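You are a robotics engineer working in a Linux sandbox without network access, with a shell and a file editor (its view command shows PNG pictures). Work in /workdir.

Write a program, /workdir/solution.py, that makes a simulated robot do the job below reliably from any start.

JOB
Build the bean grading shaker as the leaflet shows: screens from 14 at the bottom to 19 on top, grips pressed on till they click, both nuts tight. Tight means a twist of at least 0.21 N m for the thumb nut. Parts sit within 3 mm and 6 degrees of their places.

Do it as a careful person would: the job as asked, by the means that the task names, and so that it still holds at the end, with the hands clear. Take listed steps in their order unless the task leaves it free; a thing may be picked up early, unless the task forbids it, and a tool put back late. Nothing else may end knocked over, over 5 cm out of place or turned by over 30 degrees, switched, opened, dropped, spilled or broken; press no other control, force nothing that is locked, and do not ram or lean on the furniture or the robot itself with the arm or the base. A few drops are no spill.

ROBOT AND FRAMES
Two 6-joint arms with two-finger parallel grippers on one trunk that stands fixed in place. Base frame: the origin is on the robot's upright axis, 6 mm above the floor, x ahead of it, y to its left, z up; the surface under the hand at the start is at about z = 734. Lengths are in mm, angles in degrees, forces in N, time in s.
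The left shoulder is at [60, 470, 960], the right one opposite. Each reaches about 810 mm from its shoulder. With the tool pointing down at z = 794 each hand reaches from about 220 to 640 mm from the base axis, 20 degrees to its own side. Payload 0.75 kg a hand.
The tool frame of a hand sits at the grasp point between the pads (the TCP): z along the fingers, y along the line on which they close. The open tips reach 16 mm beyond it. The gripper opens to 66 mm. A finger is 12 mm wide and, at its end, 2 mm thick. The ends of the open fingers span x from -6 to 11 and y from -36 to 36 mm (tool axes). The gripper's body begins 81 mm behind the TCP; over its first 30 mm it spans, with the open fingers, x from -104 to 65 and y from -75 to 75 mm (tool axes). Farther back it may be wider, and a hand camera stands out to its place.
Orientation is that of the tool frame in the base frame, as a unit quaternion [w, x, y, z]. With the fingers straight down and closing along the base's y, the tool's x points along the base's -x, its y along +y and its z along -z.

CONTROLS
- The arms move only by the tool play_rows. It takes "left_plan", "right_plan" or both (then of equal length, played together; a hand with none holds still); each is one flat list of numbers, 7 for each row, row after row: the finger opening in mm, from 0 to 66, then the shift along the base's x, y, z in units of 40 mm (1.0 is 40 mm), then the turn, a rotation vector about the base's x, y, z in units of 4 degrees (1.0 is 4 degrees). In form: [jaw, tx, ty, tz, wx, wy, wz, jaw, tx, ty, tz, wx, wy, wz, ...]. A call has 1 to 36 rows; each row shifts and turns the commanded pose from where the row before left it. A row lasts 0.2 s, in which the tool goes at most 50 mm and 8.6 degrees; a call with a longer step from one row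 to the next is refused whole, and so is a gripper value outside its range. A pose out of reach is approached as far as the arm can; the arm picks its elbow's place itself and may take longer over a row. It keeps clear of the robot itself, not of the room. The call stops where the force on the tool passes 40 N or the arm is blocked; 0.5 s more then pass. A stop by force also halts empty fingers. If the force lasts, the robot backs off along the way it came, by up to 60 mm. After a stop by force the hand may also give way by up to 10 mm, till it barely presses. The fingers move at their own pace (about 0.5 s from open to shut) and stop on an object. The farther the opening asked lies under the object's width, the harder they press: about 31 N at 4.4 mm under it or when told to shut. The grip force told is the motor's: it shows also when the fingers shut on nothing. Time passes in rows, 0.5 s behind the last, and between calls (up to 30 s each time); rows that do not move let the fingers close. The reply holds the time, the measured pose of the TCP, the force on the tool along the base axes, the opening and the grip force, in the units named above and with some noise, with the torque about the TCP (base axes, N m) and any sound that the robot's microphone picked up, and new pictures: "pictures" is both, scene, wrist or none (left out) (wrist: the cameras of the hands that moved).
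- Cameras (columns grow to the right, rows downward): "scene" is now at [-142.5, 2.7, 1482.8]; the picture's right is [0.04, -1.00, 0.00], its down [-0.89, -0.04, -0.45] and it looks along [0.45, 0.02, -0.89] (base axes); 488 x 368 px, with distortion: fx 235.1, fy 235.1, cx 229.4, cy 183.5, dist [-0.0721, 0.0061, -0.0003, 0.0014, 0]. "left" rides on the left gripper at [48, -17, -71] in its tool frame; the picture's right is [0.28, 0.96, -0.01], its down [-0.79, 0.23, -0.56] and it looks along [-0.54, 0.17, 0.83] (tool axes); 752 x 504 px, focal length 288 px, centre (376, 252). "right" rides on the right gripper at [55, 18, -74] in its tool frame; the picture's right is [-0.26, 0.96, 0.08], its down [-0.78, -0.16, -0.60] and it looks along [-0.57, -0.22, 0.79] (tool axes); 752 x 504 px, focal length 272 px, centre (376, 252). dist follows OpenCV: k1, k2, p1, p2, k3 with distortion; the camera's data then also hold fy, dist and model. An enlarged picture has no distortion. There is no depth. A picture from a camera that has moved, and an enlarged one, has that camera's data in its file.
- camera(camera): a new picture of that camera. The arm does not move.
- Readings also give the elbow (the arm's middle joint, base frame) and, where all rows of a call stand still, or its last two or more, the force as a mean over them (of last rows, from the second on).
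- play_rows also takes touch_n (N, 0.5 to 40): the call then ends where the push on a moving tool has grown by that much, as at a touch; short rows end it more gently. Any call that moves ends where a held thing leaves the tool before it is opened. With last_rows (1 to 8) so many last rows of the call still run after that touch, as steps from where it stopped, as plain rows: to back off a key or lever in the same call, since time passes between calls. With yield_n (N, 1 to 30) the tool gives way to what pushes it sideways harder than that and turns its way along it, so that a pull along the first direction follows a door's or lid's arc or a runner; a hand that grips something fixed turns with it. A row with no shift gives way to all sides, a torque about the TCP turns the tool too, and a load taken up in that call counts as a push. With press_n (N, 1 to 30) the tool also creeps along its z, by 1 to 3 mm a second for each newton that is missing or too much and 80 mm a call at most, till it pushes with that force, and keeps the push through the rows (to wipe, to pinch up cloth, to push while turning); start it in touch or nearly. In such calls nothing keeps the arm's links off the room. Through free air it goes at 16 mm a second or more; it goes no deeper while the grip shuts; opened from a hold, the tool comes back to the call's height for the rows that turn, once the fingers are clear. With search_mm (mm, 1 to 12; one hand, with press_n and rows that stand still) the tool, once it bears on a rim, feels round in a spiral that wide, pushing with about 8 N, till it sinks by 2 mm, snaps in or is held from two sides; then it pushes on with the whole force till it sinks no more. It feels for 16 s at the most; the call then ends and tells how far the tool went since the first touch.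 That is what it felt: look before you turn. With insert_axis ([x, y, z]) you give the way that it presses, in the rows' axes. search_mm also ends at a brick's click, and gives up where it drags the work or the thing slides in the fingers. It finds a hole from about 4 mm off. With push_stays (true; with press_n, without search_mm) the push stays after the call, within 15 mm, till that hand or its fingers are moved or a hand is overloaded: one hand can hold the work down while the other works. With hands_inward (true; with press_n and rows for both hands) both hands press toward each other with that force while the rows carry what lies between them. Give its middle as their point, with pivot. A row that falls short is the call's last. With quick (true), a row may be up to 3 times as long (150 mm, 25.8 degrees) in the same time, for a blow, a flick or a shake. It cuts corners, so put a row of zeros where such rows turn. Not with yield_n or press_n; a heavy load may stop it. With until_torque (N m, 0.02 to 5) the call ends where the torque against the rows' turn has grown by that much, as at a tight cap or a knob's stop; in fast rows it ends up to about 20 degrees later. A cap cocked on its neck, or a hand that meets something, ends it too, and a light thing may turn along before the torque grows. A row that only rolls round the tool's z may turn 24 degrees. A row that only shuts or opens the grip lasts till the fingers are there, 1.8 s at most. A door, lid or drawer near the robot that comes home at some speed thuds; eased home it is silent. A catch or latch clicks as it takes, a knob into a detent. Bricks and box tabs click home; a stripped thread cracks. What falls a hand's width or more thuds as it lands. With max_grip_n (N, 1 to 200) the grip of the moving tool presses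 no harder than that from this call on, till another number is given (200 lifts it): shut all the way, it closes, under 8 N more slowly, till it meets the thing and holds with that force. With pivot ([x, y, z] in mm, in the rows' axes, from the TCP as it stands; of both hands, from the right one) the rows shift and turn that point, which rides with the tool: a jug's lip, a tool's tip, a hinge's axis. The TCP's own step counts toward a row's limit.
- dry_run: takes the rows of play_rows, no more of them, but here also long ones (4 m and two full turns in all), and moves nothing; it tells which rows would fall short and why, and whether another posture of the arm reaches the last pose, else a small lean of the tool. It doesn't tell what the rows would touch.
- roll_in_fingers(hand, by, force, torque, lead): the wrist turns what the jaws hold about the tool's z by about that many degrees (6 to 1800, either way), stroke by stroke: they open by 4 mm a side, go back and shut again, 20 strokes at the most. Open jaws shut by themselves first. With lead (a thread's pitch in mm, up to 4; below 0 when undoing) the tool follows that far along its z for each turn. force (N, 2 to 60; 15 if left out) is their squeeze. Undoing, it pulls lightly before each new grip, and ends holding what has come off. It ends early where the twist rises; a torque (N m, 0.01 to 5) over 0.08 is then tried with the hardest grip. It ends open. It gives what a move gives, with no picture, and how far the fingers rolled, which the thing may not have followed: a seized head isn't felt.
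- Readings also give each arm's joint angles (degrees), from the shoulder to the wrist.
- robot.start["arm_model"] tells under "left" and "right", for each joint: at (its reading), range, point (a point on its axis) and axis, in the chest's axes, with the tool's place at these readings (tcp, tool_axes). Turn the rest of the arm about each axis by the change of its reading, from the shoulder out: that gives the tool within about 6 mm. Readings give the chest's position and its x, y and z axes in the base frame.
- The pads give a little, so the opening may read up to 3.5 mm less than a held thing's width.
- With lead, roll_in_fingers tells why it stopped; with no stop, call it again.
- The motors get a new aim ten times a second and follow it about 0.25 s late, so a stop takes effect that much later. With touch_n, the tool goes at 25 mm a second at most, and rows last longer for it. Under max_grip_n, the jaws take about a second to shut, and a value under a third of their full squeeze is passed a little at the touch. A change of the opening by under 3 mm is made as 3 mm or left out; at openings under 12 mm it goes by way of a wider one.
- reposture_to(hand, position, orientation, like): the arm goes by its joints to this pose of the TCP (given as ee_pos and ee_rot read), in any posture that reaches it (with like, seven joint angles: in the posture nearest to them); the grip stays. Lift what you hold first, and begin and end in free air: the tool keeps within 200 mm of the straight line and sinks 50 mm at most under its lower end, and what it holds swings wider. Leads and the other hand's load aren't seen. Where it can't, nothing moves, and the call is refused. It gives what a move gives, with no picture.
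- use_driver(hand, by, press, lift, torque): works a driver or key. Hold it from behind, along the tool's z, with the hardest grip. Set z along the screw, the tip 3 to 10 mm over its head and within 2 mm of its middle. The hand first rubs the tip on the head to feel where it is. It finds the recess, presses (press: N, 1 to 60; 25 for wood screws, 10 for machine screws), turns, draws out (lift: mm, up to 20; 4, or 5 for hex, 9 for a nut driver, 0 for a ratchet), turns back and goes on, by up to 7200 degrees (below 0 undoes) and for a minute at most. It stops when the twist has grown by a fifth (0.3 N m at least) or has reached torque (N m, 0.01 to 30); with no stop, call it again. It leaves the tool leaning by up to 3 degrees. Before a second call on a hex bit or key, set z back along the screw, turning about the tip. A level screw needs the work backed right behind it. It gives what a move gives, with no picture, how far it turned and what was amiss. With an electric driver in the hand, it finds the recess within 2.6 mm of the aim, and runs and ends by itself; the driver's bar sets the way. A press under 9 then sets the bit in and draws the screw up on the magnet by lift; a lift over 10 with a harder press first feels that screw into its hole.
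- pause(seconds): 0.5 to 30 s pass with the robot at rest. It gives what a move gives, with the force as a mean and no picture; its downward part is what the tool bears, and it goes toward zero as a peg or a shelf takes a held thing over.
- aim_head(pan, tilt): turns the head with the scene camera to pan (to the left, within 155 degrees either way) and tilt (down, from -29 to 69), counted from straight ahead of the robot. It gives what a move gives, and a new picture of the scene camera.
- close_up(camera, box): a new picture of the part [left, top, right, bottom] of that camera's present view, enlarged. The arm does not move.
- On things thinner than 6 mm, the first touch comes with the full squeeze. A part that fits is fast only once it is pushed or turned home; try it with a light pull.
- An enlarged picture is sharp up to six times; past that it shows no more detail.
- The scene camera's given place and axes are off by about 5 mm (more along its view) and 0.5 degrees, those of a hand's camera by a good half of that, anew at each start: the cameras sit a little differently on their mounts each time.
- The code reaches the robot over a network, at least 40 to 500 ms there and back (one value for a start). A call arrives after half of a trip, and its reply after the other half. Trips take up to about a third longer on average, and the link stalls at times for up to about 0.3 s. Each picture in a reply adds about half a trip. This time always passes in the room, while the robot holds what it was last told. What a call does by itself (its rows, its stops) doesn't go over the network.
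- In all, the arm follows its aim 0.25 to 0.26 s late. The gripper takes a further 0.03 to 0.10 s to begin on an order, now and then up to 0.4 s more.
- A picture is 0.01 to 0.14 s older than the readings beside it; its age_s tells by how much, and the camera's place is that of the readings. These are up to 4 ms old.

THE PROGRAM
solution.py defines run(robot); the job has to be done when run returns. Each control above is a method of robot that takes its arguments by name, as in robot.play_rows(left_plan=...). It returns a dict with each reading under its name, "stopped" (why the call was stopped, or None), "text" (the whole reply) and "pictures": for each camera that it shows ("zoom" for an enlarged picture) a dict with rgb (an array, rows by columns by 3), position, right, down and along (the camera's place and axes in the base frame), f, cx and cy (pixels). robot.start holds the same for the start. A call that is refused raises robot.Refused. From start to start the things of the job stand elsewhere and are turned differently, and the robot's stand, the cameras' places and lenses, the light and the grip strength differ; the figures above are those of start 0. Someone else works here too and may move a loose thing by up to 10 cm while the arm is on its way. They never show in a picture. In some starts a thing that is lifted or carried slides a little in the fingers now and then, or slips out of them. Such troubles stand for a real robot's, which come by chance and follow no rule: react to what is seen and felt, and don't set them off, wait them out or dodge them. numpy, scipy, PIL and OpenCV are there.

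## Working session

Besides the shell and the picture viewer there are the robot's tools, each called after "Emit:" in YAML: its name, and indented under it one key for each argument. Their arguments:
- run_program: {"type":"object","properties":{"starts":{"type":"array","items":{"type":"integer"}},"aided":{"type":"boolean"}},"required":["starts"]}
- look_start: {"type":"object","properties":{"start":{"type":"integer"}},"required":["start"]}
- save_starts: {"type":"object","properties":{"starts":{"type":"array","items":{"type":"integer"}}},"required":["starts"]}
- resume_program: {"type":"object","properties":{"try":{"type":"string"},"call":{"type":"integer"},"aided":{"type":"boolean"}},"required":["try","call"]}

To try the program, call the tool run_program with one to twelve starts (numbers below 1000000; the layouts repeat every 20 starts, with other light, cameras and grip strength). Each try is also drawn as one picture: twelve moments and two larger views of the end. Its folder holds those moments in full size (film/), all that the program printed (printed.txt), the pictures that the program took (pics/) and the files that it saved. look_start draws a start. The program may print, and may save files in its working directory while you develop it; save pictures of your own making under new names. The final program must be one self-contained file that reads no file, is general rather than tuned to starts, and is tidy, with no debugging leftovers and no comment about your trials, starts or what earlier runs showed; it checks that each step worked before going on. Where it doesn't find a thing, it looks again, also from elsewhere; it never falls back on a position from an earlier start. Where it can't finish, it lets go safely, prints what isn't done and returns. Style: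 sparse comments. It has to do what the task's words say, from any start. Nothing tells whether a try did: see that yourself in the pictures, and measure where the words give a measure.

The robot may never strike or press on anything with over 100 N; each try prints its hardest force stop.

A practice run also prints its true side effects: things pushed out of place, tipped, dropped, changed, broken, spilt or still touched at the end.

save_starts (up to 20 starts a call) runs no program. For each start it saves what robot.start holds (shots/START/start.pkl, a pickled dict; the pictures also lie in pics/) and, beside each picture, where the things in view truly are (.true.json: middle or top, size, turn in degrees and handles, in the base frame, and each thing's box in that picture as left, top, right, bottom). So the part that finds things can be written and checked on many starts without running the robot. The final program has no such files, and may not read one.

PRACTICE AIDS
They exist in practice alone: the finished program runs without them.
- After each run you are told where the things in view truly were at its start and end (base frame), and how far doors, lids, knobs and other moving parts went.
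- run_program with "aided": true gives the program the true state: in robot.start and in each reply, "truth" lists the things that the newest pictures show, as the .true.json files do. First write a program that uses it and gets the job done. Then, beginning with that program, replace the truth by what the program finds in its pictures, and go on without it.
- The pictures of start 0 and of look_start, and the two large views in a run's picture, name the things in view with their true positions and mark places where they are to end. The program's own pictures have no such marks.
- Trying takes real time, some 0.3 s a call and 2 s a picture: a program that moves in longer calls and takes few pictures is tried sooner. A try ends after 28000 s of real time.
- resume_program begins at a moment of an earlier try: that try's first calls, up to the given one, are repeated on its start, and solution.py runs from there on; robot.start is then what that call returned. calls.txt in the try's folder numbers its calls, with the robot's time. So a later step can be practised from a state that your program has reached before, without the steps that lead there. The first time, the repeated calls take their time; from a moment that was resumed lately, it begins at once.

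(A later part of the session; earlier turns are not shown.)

View /tmp/a.png

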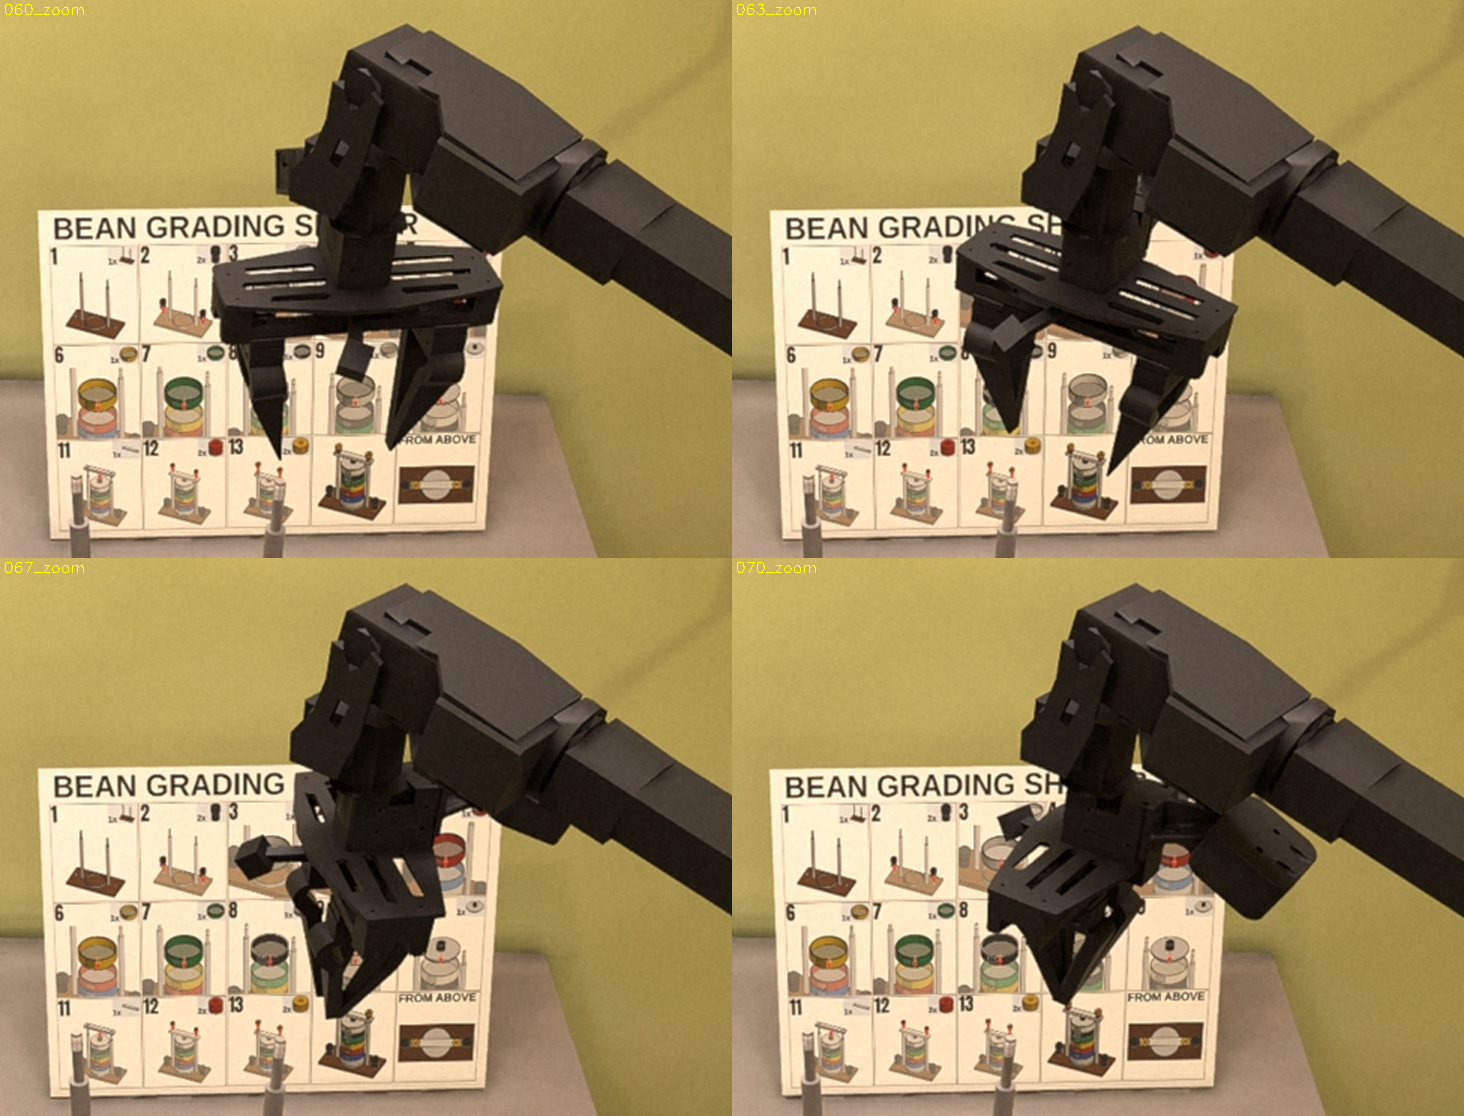

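View /tmp/b.png

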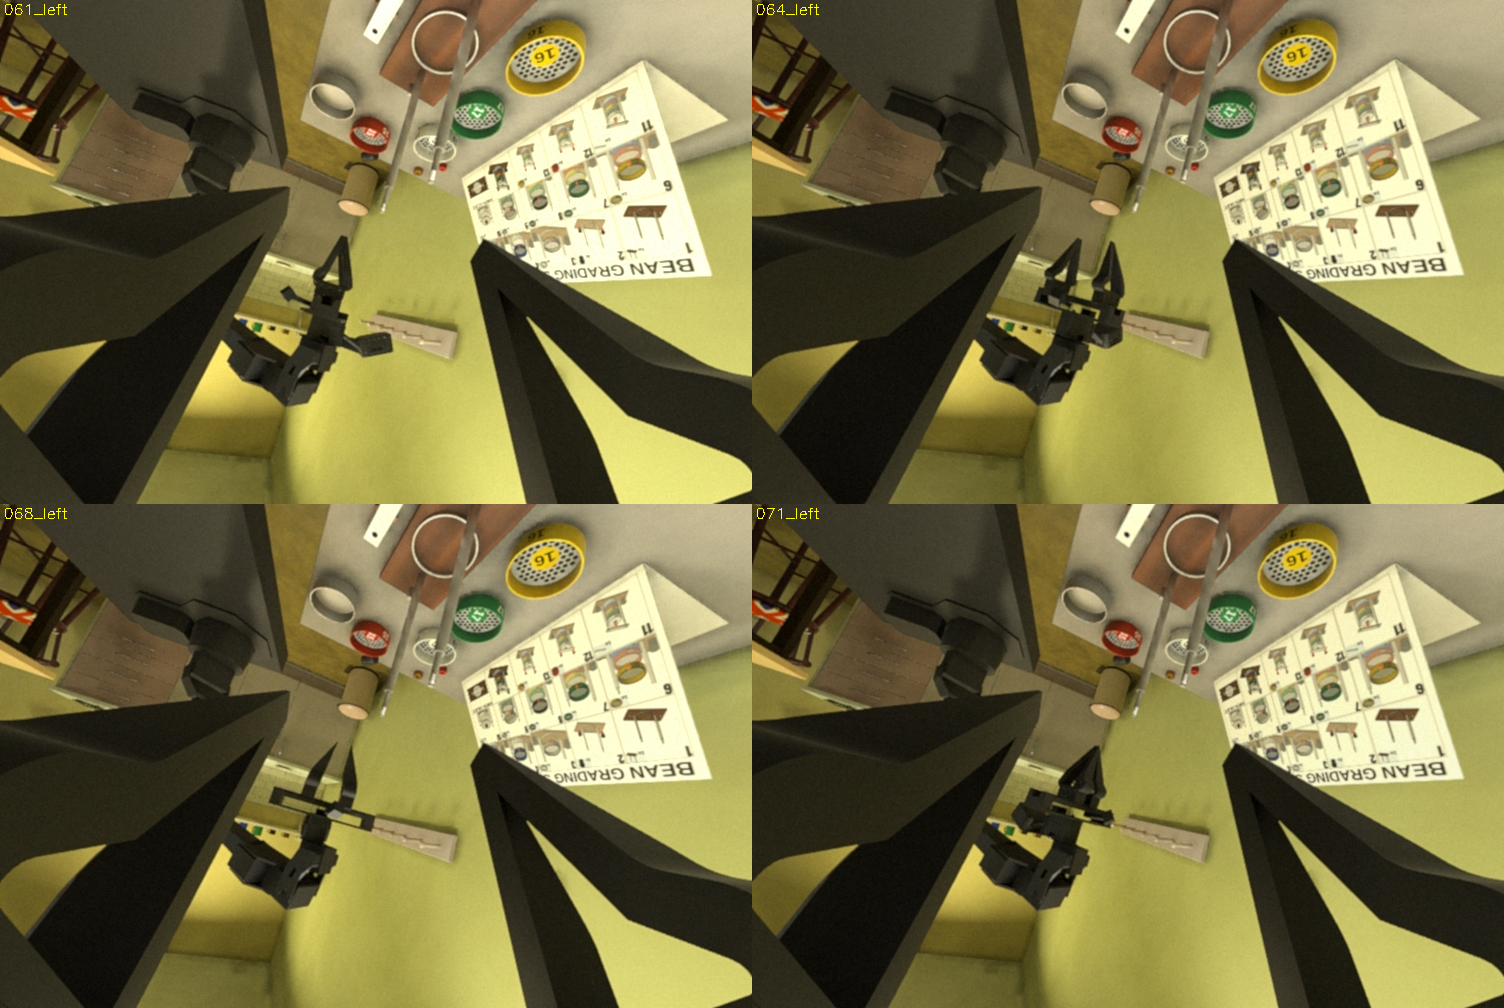

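```bash
cd /workdir && mkdir -p src exp && cat > src/a_kin.py <<'EOF'
import numpy as np
import cv2
from scipy.spatial.transform import Rotation

X, Y, Z = np.eye(3)
rad, deg = np.radians, np.degrees
norm = np.linalg.norm


def unit(v):
    v = np.asarray(v, float)
    return v / np.maximum(norm(v, axis=-1, keepdims=True), 1e-12)


def rot(vec):
    return Rotation.from_rotvec(vec).as_matrix()


def rotvec(R):
    return Rotation.from_matrix(R[:3, :3]).as_rotvec()


def pose(p=(0, 0, 0), R=None):
    T = np.eye(4)
    T[:3, 3] = p
    if R is not None:
        T[:3, :3] = R
    return T


def inv(T):
    return pose(-T[:3, :3].T @ T[:3, 3], T[:3, :3].T)


def apply(T, P):
    return np.asarray(P, float) @ T[:3, :3].T + T[:3, 3]


def rz(a):
    c, s = np.cos(a), np.sin(a)
    return np.array([[c, -s, 0], [s, c, 0], [0, 0, 1]])


def ry(a):
    c, s = np.cos(a), np.sin(a)
    return np.array([[c, 0, s], [0, 1, 0], [-s, 0, c]])


def wrap(a):
    return (a + np.pi) % (2 * np.pi) - np.pi


def blend(A, B, t):
    return pose(A[:3, 3] + t * (B[:3, 3] - A[:3, 3]), rot(t * rotvec(B[:3, :3] @ A[:3, :3].T)) @ A[:3, :3])


def gap(A, B):
    """Distance in mm and angle in degrees between two poses."""
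    return norm(A[:3, 3] - B[:3, 3]), deg(norm(rotvec(A[:3, :3] @ B[:3, :3].T)))


def shifted(T, d):
    return pose(T[:3, 3] + d, T[:3, :3])


UPPER, FORE, HAND, CRANK = 305.85, 300.0, 199.85, rad(11.227)
Q_MIN, Q_MAX = rad([-175, -104, 2, -175, -105, -175]), rad([175, 70, 178, 175, 126, 175])
SHOULDER = {'left': np.array([60., 470, 960]), 'right': np.array([60., -470, 960])}


def chain(side, q):
    """Elbow, wrist, tool pose and joint axes for six joint angles."""
    A = rz(q[0])
    B = A @ ry(q[1] + q[2])
    C = B @ rz(q[3]) @ ry(q[4])
    elbow = SHOULDER[side] + UPPER * (A @ ry(q[1] + CRANK))[:, 2]
    wrist = elbow + FORE * B[:, 2]
    axes = np.array([Z, A[:, 1], A[:, 1], B[:, 2], C[:, 1], C[:, 2]])
    return elbow, wrist, pose(wrist + HAND * C[:, 2], C @ rz(q[5])), axes


def forward(side, q):
    return chain(side, q)[2]


def jacobian(side, q):
    elbow, wrist, T, axes = chain(side, q)
    points = np.array([SHOULDER[side], SHOULDER[side], elbow, wrist, wrist, wrist])
    return np.vstack([np.cross(axes, T[:3, 3] - points).T, axes.T])


def inverse(side, T, margin=0.0):
    """Joint angles with the elbow up and the wrist unflipped, or None."""
    w = T[:3, 3] - HAND * T[:3, 2] - SHOULDER[side]
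    c = (w @ w - UPPER ** 2 - FORE ** 2) / (2 * UPPER * FORE)
    if abs(c) > np.cos(rad(2 * max(margin, 0))):
        return None
    bend = np.arccos(c)
    q0 = np.arctan2(w[1], w[0])
    q1 = np.arctan2(np.hypot(w[0], w[1]), w[2]) - np.arctan2(FORE * np.sin(bend), UPPER + FORE * c) - CRANK
    q2 = bend + CRANK
    M = (rz(q0) @ ry(q1 + q2)).T @ T[:3, :3]
    q = np.array([q0, q1, q2, np.arctan2(M[1, 2], M[0, 2]), np.arccos(np.clip(M[2, 2], -1, 1)),
                  np.arctan2(M[2, 1], -M[2, 0])])
    return q if np.all((q > Q_MIN + rad(margin)) & (q < Q_MAX - rad(margin))) else None

EOF
cat > exp/h0.py <<'EOF'
import pickle
DOWN=ry(np.pi)
class A0:
    def __init__(s,robot,side):
        s.robot=robot; s.side=side; s.r=robot.start; s.jaw=66; s.cmd=s.T()
    def T(s,r=None):
        r=r or s.r; q=r[s.side+'_ee_rot']
        return pose(r[s.side+'_ee_pos'],Rotation.from_quat([*q[1:],q[0]]).as_matrix())
    def play(s,Ts,**kw):
        for i in range(0,len(Ts),36):
            rows=[]
            for T in Ts[i:i+36]:
                rows+=[s.jaw,*((T[:3,3]-s.cmd[:3,3])/40),*(deg(rotvec(T[:3,:3]@s.cmd[:3,:3].T))/4)]; s.cmd=T
            s.r=s.robot.play_rows(**{s.side+'_plan':[float(v) for v in rows]},**kw)
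            if s.r['stopped']: print('STOP',s.r['stopped'])
        return s.r
    def line(s,T,v=35,**kw):
        d,a=gap(T,s.cmd); n=max(1,int(np.ceil(max(d/v,a/7))))
        return s.play([blend(s.cmd,T,(k+1)/n) for k in range(n)],**kw)
    def joint(s,T,**kw):
        q0=inverse(s.side,s.cmd,-3); q1=inverse(s.side,T)
        n=1
        while True:
            Ts=[forward(s.side,q0+(q1-q0)*k/n) for k in range(n+1)]
            g=np.array([gap(a,b) for a,b in zip(Ts,Ts[1:])]).max(0)
            if g[0]<40 and g[1]<8: break
            n+=1
        return s.play(Ts[1:],**kw)
def slim(r): return {k:v for k,v in r.items() if k not in('pictures','truth')}
EOF
cat > exp/e1.py <<'EOF'
def run(robot):
    import os; print(os.getcwd(),os.listdir('.'))
    a=A0(robot,'right'); log=[]
    for P in ([400,-420,850],[560,-380,900]):
        a.line(pose([P[0],P[1],1030],DOWN)); a.line(pose(P,DOWN))
        q=inverse('right',a.cmd)
        for j in range(6):
            st=[0.04,0.1,0.12,0.25,0.12,0.25][j]
            for d in [1]*14+[-1]*18+[1]*4:
                q[j]+=rad(d*st)
                r=a.play([forward('right',q)]); log.append((j,q.copy(),slim(r)))
    pickle.dump(log,open('log.pkl','wb'))
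EOF
cat src/a_kin.py exp/h0.py exp/e1.py > solution.py; python3 -c "
exec(open('solution.py').read())
for s in range(20):
  d=pickle.load(open(f'shots/{s}/start.pkl','rb'))
  for side in ('left','right'):
    m=d['arm_model'][side]; q=rad(np.array(m['at'])[[0,1,3,4,5,6]])
    if side=='left': q*=[-1,1,1,-1,1,-1]
    T=forward(side,q); p=d['pictures'][side]; Tm=pose(np.array(m['tcp'])+[0,0,960],np.array(m['tool_axes']).T)
    C=inv(T)@pose(p['position'],np.array([p['right'],p['down'],p['along']]).T)
    print(s,side,np.round(T[:3,3]-Tm[:3,3],1),np.round(gap(T,Tm),2),np.round(C[:3,3]),np.round(C[:3,2],2),p['f'],p['rgb'].shape,d['pictures']['scene']['f'])
"
```

```text
0 left [-0.1 -0.  -0. ] [0.09 0.07] [ 49. -17. -71.] [-0.54  0.17  0.83] 287.5 (504, 752, 3) 235.1
0 right [-0.1 -0.1 -0.1] [0.14 0.06] [ 56.  18. -74.] [-0.57 -0.22  0.79] 272.2 (504, 752, 3) 235.1
1 left [-0.1  0.  -0.1] [0.2  0.07] [ 48. -17. -69.] [-0.54  0.19  0.82] 249.9 (504, 752, 3) 285.8
1 right [-0.1  0.  -0.1] [0.17 0.07] [ 48.  14. -71.] [-0.53 -0.09  0.85] 296.9 (504, 752, 3) 285.8
2 left [-0.1  0.1 -0.1] [0.17 0.06] [ 48. -18. -75.] [-0.62  0.19  0.76] 290.6 (504, 752, 3) 240.3
2 right [-0.1  0.  -0.1] [0.12 0.06] [ 52.  16. -69.] [-0.64 -0.18  0.75] 281.6 (504, 752, 3) 240.3
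3 left [-0.   0.1 -0.1] [0.12 0.06] [ 51. -11. -71.] [-0.56  0.2   0.8 ] 310.4 (504, 752, 3) 200.9
3 right [-0.1  0.  -0.1] [0.2  0.07] [ 54.  15. -71.] [-0.56 -0.2   0.8 ] 292.6 (504, 752, 3) 200.9
4 left [-0.1 -0.  -0.1] [0.2  0.07] [ 52. -14. -71.] [-0.65  0.11  0.75] 252.3 (504, 752, 3) 210.4
4 right [-0.1  0.  -0.1] [0.09 0.06] [ 55.  11. -74.] [-0.52 -0.13  0.85] 260.7 (504, 752, 3) 210.4
5 left [-0.1  0.  -0.1] [0.13 0.07] [ 45. -13. -70.] [-0.58  0.2   0.79] 304.8 (504, 752, 3) 255.6
5 right [-0.1 -0.  -0.1] [0.1  0.06] [ 52.  20. -71.] [-0.55 -0.19  0.81] 258.7 (504, 752, 3) 255.6
6 left [-0.1  0.  -0.1] [0.16 0.07] [ 45. -16. -70.] [-0.53  0.15  0.83] 315.4 (504, 752, 3) 236.9
6 right [-0.1 -0.  -0.1] [0.13 0.06] [ 47.  17. -74.] [-0.51 -0.16  0.84] 303.4 (504, 752, 3) 236.9
7 left [-0.1  0.  -0.1] [0.12 0.06] [ 48. -14. -71.] [-0.51  0.18  0.84] 298.6 (504, 752, 3) 281.1
7 right [-0.1 -0.  -0.1] [0.14 0.07] [ 54.   8. -71.] [-0.61 -0.09  0.79] 279.3 (504, 752, 3) 281.1
8 left [-0.  -0.  -0.1] [0.13 0.06] [ 52. -20. -73.] [-0.53  0.19  0.83] 265.0 (504, 752, 3) 251.8
8 right [-0.   0.  -0.1] [0.07 0.06] [ 49.  16. -71.] [-0.58 -0.21  0.79] 263.6 (504, 752, 3) 251.8
9 left [-0.   0.1 -0.1] [0.16 0.06] [ 49. -10. -74.] [-0.57  0.22  0.79] 280.4 (504, 752, 3) 221.4
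9 right [-0.1  0.1 -0.1] [0.16 0.06] [ 51.   9. -74.] [-0.6  -0.16  0.79] 262.7 (504, 752, 3) 221.4
10 left [-0.1  0.  -0.1] [0.17 0.07] [ 49. -10. -74.] [-0.53  0.13  0.84] 256.5 (504, 752, 3) 207.2
10 right [-0.1  0.1 -0.1] [0.16 0.07] [ 48.   8. -72.] [-0.52 -0.15  0.84] 253.0 (504, 752, 3) 207.2
11 left [-0.1 -0.  -0.2] [0.17 0.07] [ 51.  -9. -71.] [-0.56  0.08  0.82] 290.6 (504, 752, 3) 274.0
11 right [-0.1 -0.  -0.1] [0.16 0.07] [ 45.  11. -70.] [-0.61 -0.19  0.77] 265.9 (504, 752, 3) 274.0
12 left [-0.1 -0.  -0.1] [0.18 0.07] [ 55. -21. -73.] [-0.64  0.11  0.76] 283.0 (504, 752, 3) 242.6
12 right [-0.   0.  -0.1] [0.15 0.06] [ 55.   9. -74.] [-0.51 -0.19  0.84] 309.1 (504, 752, 3) 242.6
13 left [-0.1 -0.  -0.1] [0.16 0.07] [ 49. -16. -72.] [-0.58  0.11  0.81] 279.6 (504, 752, 3) 252.4
13 right [-0.1  0.  -0.2] [0.23 0.07] [ 49.  13. -73.] [-0.53 -0.16  0.84] 296.3 (504, 752, 3) 252.4
14 left [-0.1  0.1 -0.2] [0.22 0.07] [ 54. -11. -70.] [-0.63  0.13  0.77] 303.7 (504, 752, 3) 247.7
14 right [-0. -0. -0.] [0.08 0.06] [ 50.  12. -73.] [-0.57 -0.1   0.82] 248.4 (504, 752, 3) 247.7
15 left [-0.1 -0.  -0.1] [0.18 0.07] [ 53.  -8. -74.] [-0.63  0.1   0.77] 261.7 (504, 752, 3) 226.3
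15 right [-0.1  0.  -0.2] [0.21 0.06] [ 53.  17. -72.] [-0.53 -0.13  0.84] 262.7 (504, 752, 3) 226.3
16 left [-0.1  0.  -0.1] [0.16 0.07] [ 49. -15. -71.] [-0.63  0.15  0.76] 267.3 (504, 752, 3) 208.3
16 right [-0.1  0.  -0.1] [0.11 0.05] [ 51.  10. -75.] [-0.63 -0.19  0.76] 313.2 (504, 752, 3) 208.3
17 left [-0.1 -0.  -0.2] [0.19 0.07] [ 49.  -8. -71.] [-0.5   0.2   0.84] 271.7 (504, 752, 3) 256.3
17 right [-0.1 -0.  -0.1] [0.19 0.06] [ 55.   9. -71.] [-0.54 -0.19  0.82] 294.5 (504, 752, 3) 256.3
18 left [-0.1 -0.  -0.1] [0.1  0.06] [ 51. -13. -72.] [-0.49  0.2   0.85] 313.8 (504, 752, 3) 216.9
18 right [-0.  -0.  -0.2] [0.18 0.07] [ 48.  18. -70.] [-0.6  -0.09  0.79] 288.6 (504, 752, 3) 216.9
19 left [-0.   0.  -0.1] [0.15 0.06] [ 50.  -8. -74.] [-0.63  0.2   0.75] 273.0 (504, 752, 3) 248.5
19 right [-0.1 -0.  -0.1] [0.1  0.06] [ 48.   8. -70.] [-0.61 -0.22  0.76] 271.1 (504, 752, 3) 248.5
```

Emit:
run_program:
  starts: [0,1]

```text
start 0: the program ran to its end; ended at 335 s after 436 calls; force stops 0; side effects: none; picture: runs/004_start0/film.png
truly, at the start (base frame, mm): catch pan middle [294.0, -318.0, 752.0], turned -164.0 degrees; blue grading screen middle [619.0, 103.0, 752.0], turned -118.0 degrees; red grading screen middle [392.0, -402.0, 752.0], turned -101.0 degrees; yellow grading screen middle [597.0, -71.0, 752.0], turned -127.0 degrees; green grading screen middle [574.0, -216.0, 752.0], turned -89.0 degrees; black grading screen middle [487.0, 224.0, 752.0], turned -119.0 degrees; white grading screen middle [543.0, -340.0, 752.0], turned -98.0 degrees; shaker lid middle [402.0, 89.0, 750.0], turned -110.0 degrees; clamp bar middle [362.0, -72.0, 749.0], turned -104.0 degrees; rubber buffer middle [490.0, 97.0, 742.0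], turned -22.0 degrees; rubber buffer middle [604.0, -433.0, 742.0], turned 111.0 degrees; thumb nut middle [609.0, 256.0, 742.0], turned -86.0 degrees; shaker grip middle [392.0, 248.0, 749.0], turned -11.0 degrees; thumb nut middle [556.0, -497.0, 742.0], turned -180.0 degrees; shaker grip middle [409.0, -496.0, 749.0], turned -127.0 degrees; shaker base middle [453.0, -108.0, 878.0], turned -100.0 degrees
truly, at the end (base frame, mm): catch pan middle [294.0, -318.0, 752.0], turned -164.0 degrees; blue grading screen middle [619.0, 103.0, 752.0], turned -118.0 degrees; red grading screen middle [392.0, -402.0, 752.0], turned -101.0 degrees; yellow grading screen middle [597.0, -71.0, 752.0], turned -127.0 degrees; green grading screen middle [574.0, -216.0, 752.0], turned -89.0 degrees; black grading screen middle [487.0, 224.0, 752.0], turned -119.0 degrees; white grading screen middle [543.0, -340.0, 752.0], turned -98.0 degrees; shaker lid middle [402.0, 89.0, 750.0], turned -110.0 degrees; clamp bar middle [362.0, -72.0, 749.0], turned -104.0 degrees; rubber buffer middle [490.0, 97.0, 742.0], turned -22.0 degrees; rubber buffer middle [604.0, -433.0, 742.0], turned 111.0 degrees; thumb nut middle [609.0, 256.0, 742.0], turned -86.0 degrees; shaker grip middle [392.0, 248.0, 749.0], turned -11.0 degrees; thumb nut middle [556.0, -497.0, 742.0], turned -180.0 degrees; shaker grip middle [409.0, -496.0, 749.0], turned -127.0 degrees; leaflet middle [793.0, -250.0, 871.0], turned -96.0 degrees
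/workdir/runs/004_start0 ['.link', 'solution.py', 'printed.txt', 'pics']

start 1: the program ran to its end; ended at 435 s after 436 calls; force stops 0; side effects: none; picture: runs/004_start1/film.png
truly, at the start (base frame, mm): catch pan middle [358.0, -210.0, 747.0], turned -59.0 degrees; blue grading screen middle [548.0, 178.0, 747.0], turned -112.0 degrees; red grading screen middle [521.0, -380.0, 747.0], turned -34.0 degrees; yellow grading screen middle [598.0, 74.0, 747.0], turned -91.0 degrees; green grading screen middle [577.0, -87.0, 747.0], turned 79.0 degrees; black grading screen middle [427.0, 285.0, 747.0], turned -80.0 degrees; white grading screen middle [506.0, -251.0, 747.0], turned -117.0 degrees; shaker lid middle [310.0, 224.0, 745.0], turned -103.0 degrees; clamp bar middle [324.0, -58.0, 745.0], turned 98.0 degrees; rubber buffer middle [561.0, 361.0, 738.0], turned -115.0 degrees; rubber buffer middle [642.0, -202.0, 738.0], turned -4.0 degrees; thumb nut middle [468.0, 153.0, 738.0], turned -22.0 degrees; shaker grip middle [306.0, 340.0, 745.0], turned 112.0 degrees; thumb nut middle [648.0, -322.0, 738.0], turned 26.0 degrees; shaker grip middle [318.0, -370.0, 745.0], turned 30.0 degrees; shaker base middle [426.0, -26.0, 865.0], turned -88.0 degrees
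truly, at the end (base frame, mm): catch pan middle [358.0, -210.0, 747.0], turned -59.0 degrees; blue grading screen middle [548.0, 178.0, 747.0], turned -112.0 degrees; red grading screen middle [521.0, -380.0, 747.0], turned -34.0 degrees; yellow grading screen middle [598.0, 74.0, 747.0], turned -91.0 degrees; green grading screen middle [577.0, -87.0, 747.0], turned 79.0 degrees; black grading screen middle [427.0, 285.0, 747.0], turned -80.0 degrees; white grading screen middle [506.0, -251.0, 747.0], turned -117.0 degrees; shaker lid middle [310.0, 224.0, 745.0], turned -103.0 degrees; clamp bar middle [324.0, -58.0, 745.0], turned 98.0 degrees; rubber buffer middle [561.0, 361.0, 738.0], turned -115.0 degrees; rubber buffer middle [642.0, -202.0, 738.0], turned -4.0 degrees; thumb nut middle [468.0, 153.0, 738.0], turned -22.0 degrees; shaker grip middle [306.0, 340.0, 745.0], turned 112.0 degrees; thumb nut middle [648.0, -322.0, 738.0], turned 26.0 degrees; shaker grip middle [318.0, -370.0, 745.0], turned 30.0 degrees; leaflet middle [803.0, -184.0, 859.0], turned -81.0 degrees
/workdir/runs/004_start1 ['.link', 'solution.py', 'printed.txt', 'pics']
```

```bash
cd /workdir; python3 -c "import matplotlib; print(matplotlib.__version__)"; cat > exp/plot.py <<'EOF'
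import numpy as np, cv2
COL=[(200,0,0),(0,0,220),(0,150,0),(0,140,220),(160,0,160),(100,100,0)]
def plot(series,title='',w=330,h=230,lines=True):
    im=np.full((h,w,3),255,np.uint8)
    xs=np.concatenate([np.asarray(s[0],float) for s in series]); ys=np.concatenate([np.asarray(s[1],float) for s in series])
    x0,x1,y0,y1=xs.min(),xs.max()+1e-9,ys.min(),ys.max()+1e-9
    f=lambda x,y:(int(10+(x-x0)/(x1-x0)*(w-20)),int(h-18-(y-y0)/(y1-y0)*(h-38)))
    if y0<0<y1: cv2.line(im,f(x0,0),f(x1,0),(200,200,200))
    for k,(x,y) in enumerate(series):
        P=[f(a,b) for a,b in zip(x,y)]
        if lines: cv2.polylines(im,[np.array(P)],False,COL[k%6],1,cv2.LINE_AA)
        for p in P: cv2.circle(im,p,2,COL[k%6],-1)
    cv2.putText(im,title,(4,12),0,.42,(0,0,0)); cv2.putText(im,'x %.3g..%.3g y %.3g..%.3g'%(x0,x1,y0,y1),(4,h-4),0,.42,(0,0,0))
    cv2.rectangle(im,(0,0),(w-1,h-1),(0,0,0)); return im
def grid(ims,cols,out):
    ims=list(ims)
    while len(ims)%cols: ims.append(ims[0]*0)
    cv2.imwrite(out,np.vstack([np.hstack(ims[i:i+cols]) for i in range(0,len(ims),cols)]))
EOF
python3 -c "
exec(open('solution.py').read()); exec(open('exp/plot.py').read())
ims=[]
for s in (0,1):
  log=pickle.load(open(f'runs/004_start{s}/log.pkl','rb'))
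  A=[];B=[]
  for j in range(6):
    s1=[];s2=[]
    for b in range(2):
      L=log[b*216+j*36:b*216+j*36+36]
      qc=np.array([l[1] for l in L]); 
      qm=np.array([inverse('right',pose(l[2]['right_ee_pos'],Rotation.from_quat(np.roll(l[2]['right_ee_rot'],-1)).as_matrix())) for l in L])
      tau=np.array([jacobian('right',q).T@np.r_[np.array(l[2]['right_ft_force'])/1000,l[2]['right_moment']] for q,l in zip(qm,L)])
      s1.append((deg(qc[:,j]-qc[0,j]),deg(qm[:,j]-qc[0,j]))); s2.append((deg(qc[:,j]-qm[:,j]),-tau[:,j]))
    A.append(plot(s1,f's{s} j{j} q vs cmd')); B.append(plot(s2,'tau vs lag'))
  ims+=A+B
grid(ims,6,'/tmp/a.png')
"
```

```text
Traceback (most recent call last):
  File "<string>", line 1, in <module>
    import matplotlib; print(matplotlib.__version__)
    ^^^^^^^^^^^^^^^^^
ModuleNotFoundError: No module named 'matplotlib'
```

View /tmp/a.png

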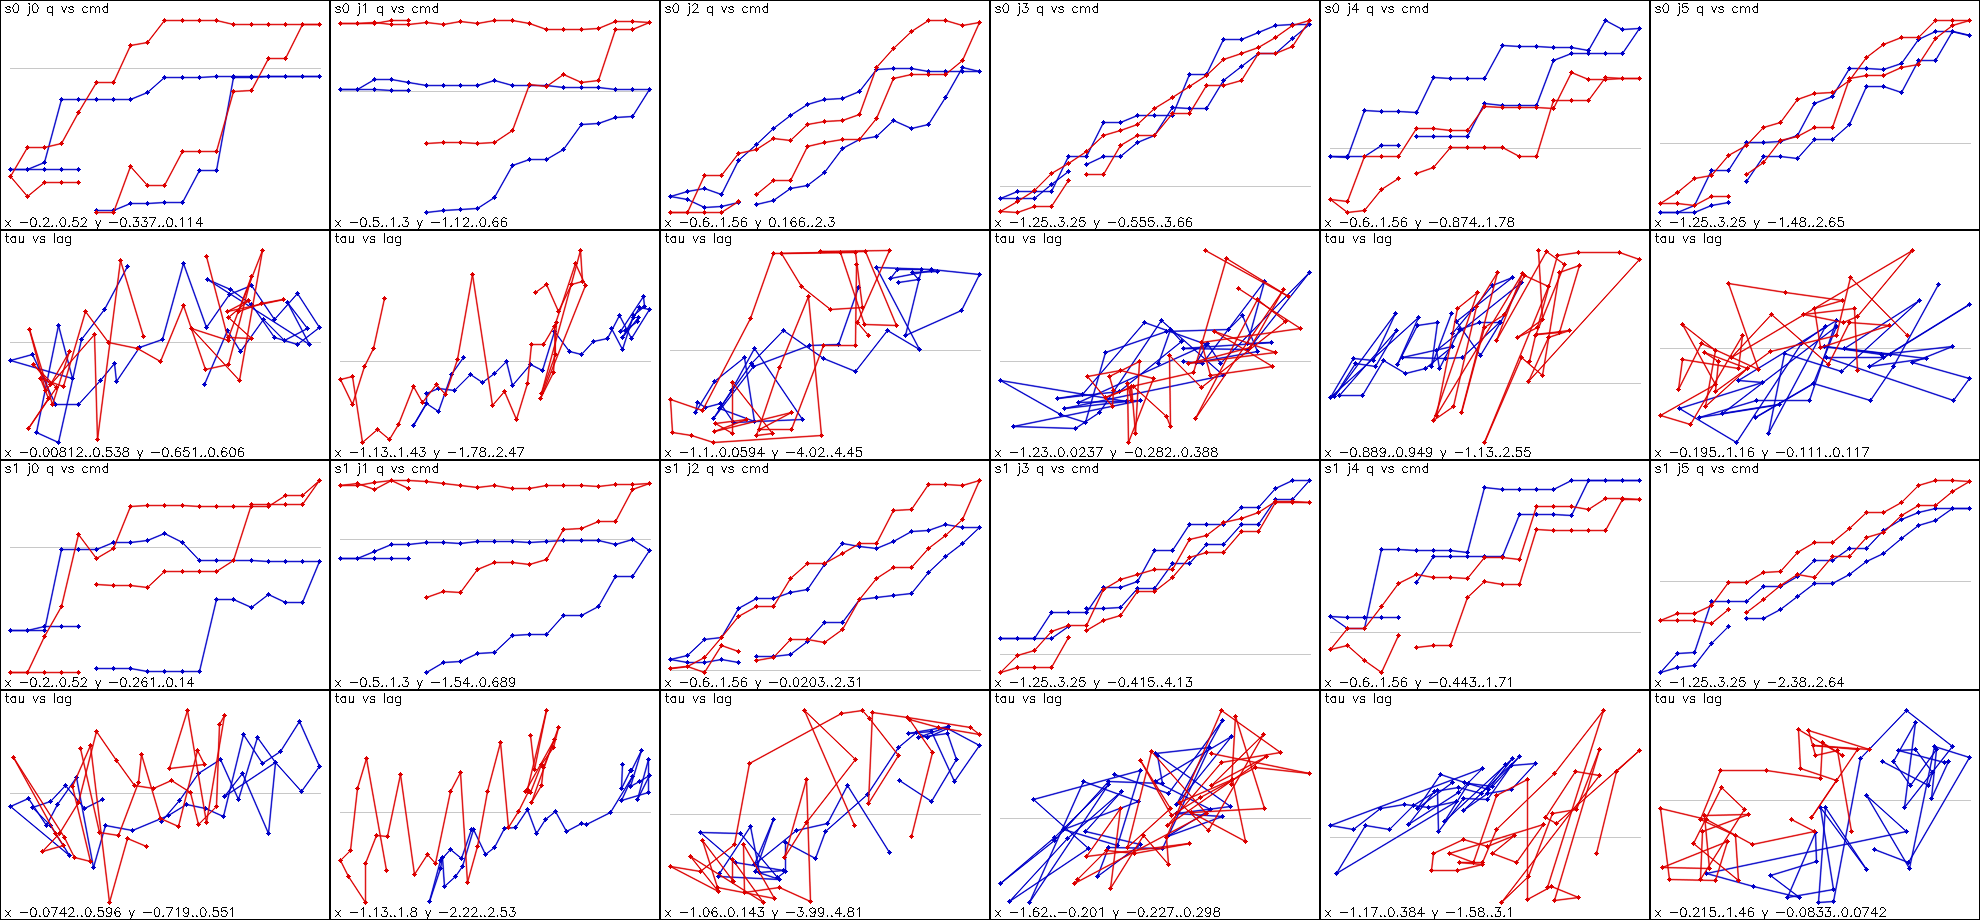

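```bash
cd /workdir && cat > exp/e2.py <<'EOF'
def zoom(robot,cam,p,P,k):
    d=np.array(P,float)-p['position']; x=np.array([d@p['right'],d@p['down']])/(d@p['along'])
    if 'dist' in p: r2=x@x; x=x*(1+p['dist'][0]*r2+p['dist'][1]*r2*r2)
    c=x*p['f']+[p['cx'],p['cy']]; H,W=p['rgb'].shape[:2]; w,h=W/k/2,H/k/2
    c=np.clip(c,[w,h],[W-w,H-h])
    return robot.close_up(camera=cam,box=[int(c[0]-w),int(c[1]-h),int(c[0]+w),int(c[1]+h)])
def run(robot):
    log=[]
    def keep(tag,r): log.append((tag,r)); return r
    arms={s:A0(robot,s) for s in('left','right')}
    keep('start',robot.start)
    for s,a in arms.items():
        g=1 if s=='left' else -1
        a.line(pose([*a.cmd[:2,3],1085],DOWN))
        keep('park',a.joint(pose([330,470*g,1080],rz(rad(-65*g))@DOWN),pictures='wrist'))
    r=keep('head',robot.aim_head(pan=0,tilt=50)); p=r['pictures']['scene']
    k=850/p['f']
    for P in [(330,330),(330,-20),(330,-370),(620,370),(620,-20),(620,-410)]:
        keep('tile',zoom(robot,'scene',p,[*P,745],k))
    base=[t for _,r in log for t in r['truth'] if t['name']=='shaker base'][0]
    keep('base',zoom(robot,'scene',p,base['centre'],1150/p['f']))
    by=base['centre'][1]
    rng=np.random.default_rng(1)
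    for s,a in arms.items():
        g=1 if s=='left' else -1
        n=0
        while n<NV:
            P=np.array([rng.uniform(280,540),by+g*rng.uniform(300,430),rng.uniform(830,1000)])
            if n>=NV*0.7: P=np.array([rng.uniform(300,460),by+g*rng.uniform(0,300),rng.uniform(1075,1110)])
            T=pose(P,rz(rad(-g*rng.uniform(10,90)))@ry(-rad(rng.uniform(-5,35)))@rz(rad(rng.uniform(-75,75)-g*30))@DOWN)
            if inverse(s,T,8) is None: continue
            if P[2]>1070 and a.cmd[2,3]<1070: a.joint(pose([330,by+g*350,1090],DOWN))
            a.joint(T); keep('view',robot.camera(camera=s)); n+=1
        a.joint(pose([330,470*g,1090],rz(rad(-65*g))@DOWN))
    pickle.dump(log,open('log.pkl','wb'))
EOF
(cat src/a_kin.py exp/h0.py exp/e2.py; echo NV=20) > solution.py; df -h . | tail -1
```

```text
/dev/vda        252G  1.5G   80G   2% /
```

Emit:
run_program:
  starts: [0,1,13]
  aided: true

```text
start 0: the program ran to its end; ended at 119 s after 96 calls; force stops 0; side effects: none; picture: runs/005_start0/film.png
truly, at the start (base frame, mm): catch pan middle [294.0, -318.0, 752.0], turned -164.0 degrees; blue grading screen middle [619.0, 103.0, 752.0], turned -118.0 degrees; red grading screen middle [392.0, -402.0, 752.0], turned -101.0 degrees; yellow grading screen middle [597.0, -71.0, 752.0], turned -127.0 degrees; green grading screen middle [574.0, -216.0, 752.0], turned -89.0 degrees; black grading screen middle [487.0, 224.0, 752.0], turned -119.0 degrees; white grading screen middle [543.0, -340.0, 752.0], turned -98.0 degrees; shaker lid middle [402.0, 89.0, 750.0], turned -110.0 degrees; clamp bar middle [362.0, -72.0, 749.0], turned -104.0 degrees; rubber buffer middle [490.0, 97.0, 742.0], turned -22.0 degrees; rubber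 buffer middle [604.0, -433.0, 742.0], turned 111.0 degrees; thumb nut middle [609.0, 256.0, 742.0], turned -86.0 degrees; shaker grip middle [392.0, 248.0, 749.0], turned -11.0 degrees; thumb nut middle [556.0, -497.0, 742.0], turned -180.0 degrees; shaker grip middle [409.0, -496.0, 749.0], turned -127.0 degrees; shaker base middle [453.0, -108.0, 878.0], turned -100.0 degrees
truly, at the end (base frame, mm): catch pan middle [294.0, -318.0, 752.0], turned -164.0 degrees; blue grading screen middle [619.0, 103.0, 752.0], turned -118.0 degrees; red grading screen middle [392.0, -402.0, 752.0], turned -101.0 degrees; yellow grading screen middle [597.0, -71.0, 752.0], turned -127.0 degrees; green grading screen middle [574.0, -216.0, 752.0], turned -89.0 degrees; black grading screen middle [487.0, 224.0, 752.0], turned -119.0 degrees; white grading screen middle [543.0, -340.0, 752.0], turned -98.0 degrees; shaker lid middle [402.0, 89.0, 750.0], turned -110.0 degrees; clamp bar middle [362.0, -72.0, 749.0], turned -104.0 degrees; rubber buffer middle [490.0, 97.0, 742.0], turned -22.0 degrees; rubber buffer middle [604.0, -433.0, 742.0], turned 111.0 degrees; thumb nut middle [609.0, 256.0, 742.0], turned -86.0 degrees; shaker grip middle [392.0, 248.0, 749.0], turned -11.0 degrees; thumb nut middle [556.0, -497.0, 742.0], turned -180.0 degrees; shaker grip middle [409.0, -496.0, 749.0], turned -127.0 degrees; sweeper brush middle [412.0, 391.0, 755.0], turned -133.0 degrees

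start 1: the program ran to its end; ended at 139 s after 96 calls; force stops 0; side effects: none; picture: runs/005_start1/film.png
truly, at the start (base frame, mm): catch pan middle [358.0, -210.0, 747.0], turned -59.0 degrees; blue grading screen middle [548.0, 178.0, 747.0], turned -112.0 degrees; red grading screen middle [521.0, -380.0, 747.0], turned -34.0 degrees; yellow grading screen middle [598.0, 74.0, 747.0], turned -91.0 degrees; green grading screen middle [577.0, -87.0, 747.0], turned 79.0 degrees; black grading screen middle [427.0, 285.0, 747.0], turned -80.0 degrees; white grading screen middle [506.0, -251.0, 747.0], turned -117.0 degrees; shaker lid middle [310.0, 224.0, 745.0], turned -103.0 degrees; clamp bar middle [324.0, -58.0, 745.0], turned 98.0 degrees; rubber buffer middle [561.0, 361.0, 738.0], turned -115.0 degrees; rubber buffer middle [642.0, -202.0, 738.0], turned -4.0 degrees; thumb nut middle [468.0, 153.0, 738.0], turned -22.0 degrees; shaker grip middle [306.0, 340.0, 745.0], turned 112.0 degrees; thumb nut middle [648.0, -322.0, 738.0], turned 26.0 degrees; shaker grip middle [318.0, -370.0, 745.0], turned 30.0 degrees; shaker base middle [426.0, -26.0, 865.0], turned -88.0 degrees
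truly, at the end (base frame, mm): catch pan middle [358.0, -210.0, 747.0], turned -59.0 degrees; blue grading screen middle [548.0, 178.0, 747.0], turned -112.0 degrees; red grading screen middle [521.0, -380.0, 747.0], turned -34.0 degrees; yellow grading screen middle [598.0, 74.0, 747.0], turned -91.0 degrees; green grading screen middle [577.0, -87.0, 747.0], turned 79.0 degrees; black grading screen middle [427.0, 285.0, 747.0], turned -80.0 degrees; white grading screen middle [506.0, -251.0, 747.0], turned -117.0 degrees; shaker lid middle [310.0, 224.0, 745.0], turned -103.0 degrees; clamp bar middle [324.0, -58.0, 745.0], turned 98.0 degrees; rubber buffer middle [561.0, 361.0, 738.0], turned -115.0 degrees; rubber buffer middle [642.0, -202.0, 738.0], turned -4.0 degrees; thumb nut middle [468.0, 153.0, 738.0], turned -22.0 degrees; shaker grip middle [306.0, 340.0, 745.0], turned 112.0 degrees; thumb nut middle [648.0, -322.0, 738.0], turned 26.0 degrees; shaker grip middle [318.0, -370.0, 745.0], turned 30.0 degrees; stirring paddle middle [378.0, 499.0, 756.0], turned -105.0 degrees

start 13: the program crashed; ended at 11 s after 11 calls; force stops 0; side effects: none; picture: runs/005_start13/film.png
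truly, at the start (base frame, mm): catch pan middle [316.0, 133.0, 763.0], turned -94.0 degrees; blue grading screen middle [503.0, 130.0, 763.0], turned -88.0 degrees; red grading screen middle [530.0, -398.0, 763.0], turned -176.0 degrees; yellow grading screen middle [640.0, 134.0, 763.0], turned 106.0 degrees; green grading screen middle [614.0, -130.0, 763.0], turned -58.0 degrees; black grading screen middle [403.0, 277.0, 763.0], turned -105.0 degrees; white grading screen middle [574.0, -253.0, 763.0], turned -67.0 degrees; shaker lid middle [379.0, -314.0, 761.0], turned -80.0 degrees; clamp bar middle [309.0, -98.0, 757.0], turned 97.0 degrees; rubber buffer middle [554.0, 343.0, 754.0], turned -18.0 degrees; rubber buffer middle [687.0, -315.0, 754.0], turned 119.0 degrees; thumb nut middle [638.0, 236.0, 754.0], turned -90.0 degrees; shaker grip middle [259.0, 237.0, 761.0], turned 175.0 degrees; thumb nut middle [609.0, -361.0, 754.0], turned -165.0 degrees; shaker grip middle [473.0, -256.0, 761.0], turned 176.0 degrees; wooden ribs middle [336.0, -83.0, 750.0], turned -84.0 degrees
truly, at the end (base frame, mm): catch pan middle [316.0, 133.0, 763.0], turned -94.0 degrees; blue grading screen middle [503.0, 130.0, 763.0], turned -88.0 degrees; red grading screen middle [530.0, -398.0, 763.0], turned -176.0 degrees; yellow grading screen middle [640.0, 134.0, 763.0], turned 106.0 degrees; green grading screen middle [614.0, -130.0, 763.0], turned -58.0 degrees; black grading screen middle [403.0, 277.0, 763.0], turned -105.0 degrees; white grading screen middle [574.0, -253.0, 763.0], turned -67.0 degrees; shaker lid middle [379.0, -314.0, 761.0], turned -80.0 degrees; clamp bar middle [309.0, -98.0, 757.0], turned 97.0 degrees; rubber buffer middle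 [554.0, 343.0, 754.0], turned -18.0 degrees; rubber buffer middle [687.0, -315.0, 754.0], turned 119.0 degrees; thumb nut middle [638.0, 236.0, 754.0], turned -90.0 degrees; shaker grip middle [259.0, 237.0, 761.0], turned 175.0 degrees; thumb nut middle [609.0, -361.0, 754.0], turned -165.0 degrees; shaker grip middle [473.0, -256.0, 761.0], turned 176.0 degrees; stirring paddle middle [396.0, 449.0, 771.0], turned -40.0 degrees
Traceback (most recent call last):
  File "solution.py", line 155, in run
    base=[t for _,r in log for t in r['truth'] if t['name']=='shaker base'][0]
         ~~~~~~~~~~~~~~~~~~~~~~~~~~~~~~~~~~~~~~~~~~~~~~~~~~~~~~~~~~~~~~~~~~^^^
IndexError: list index out of range
```

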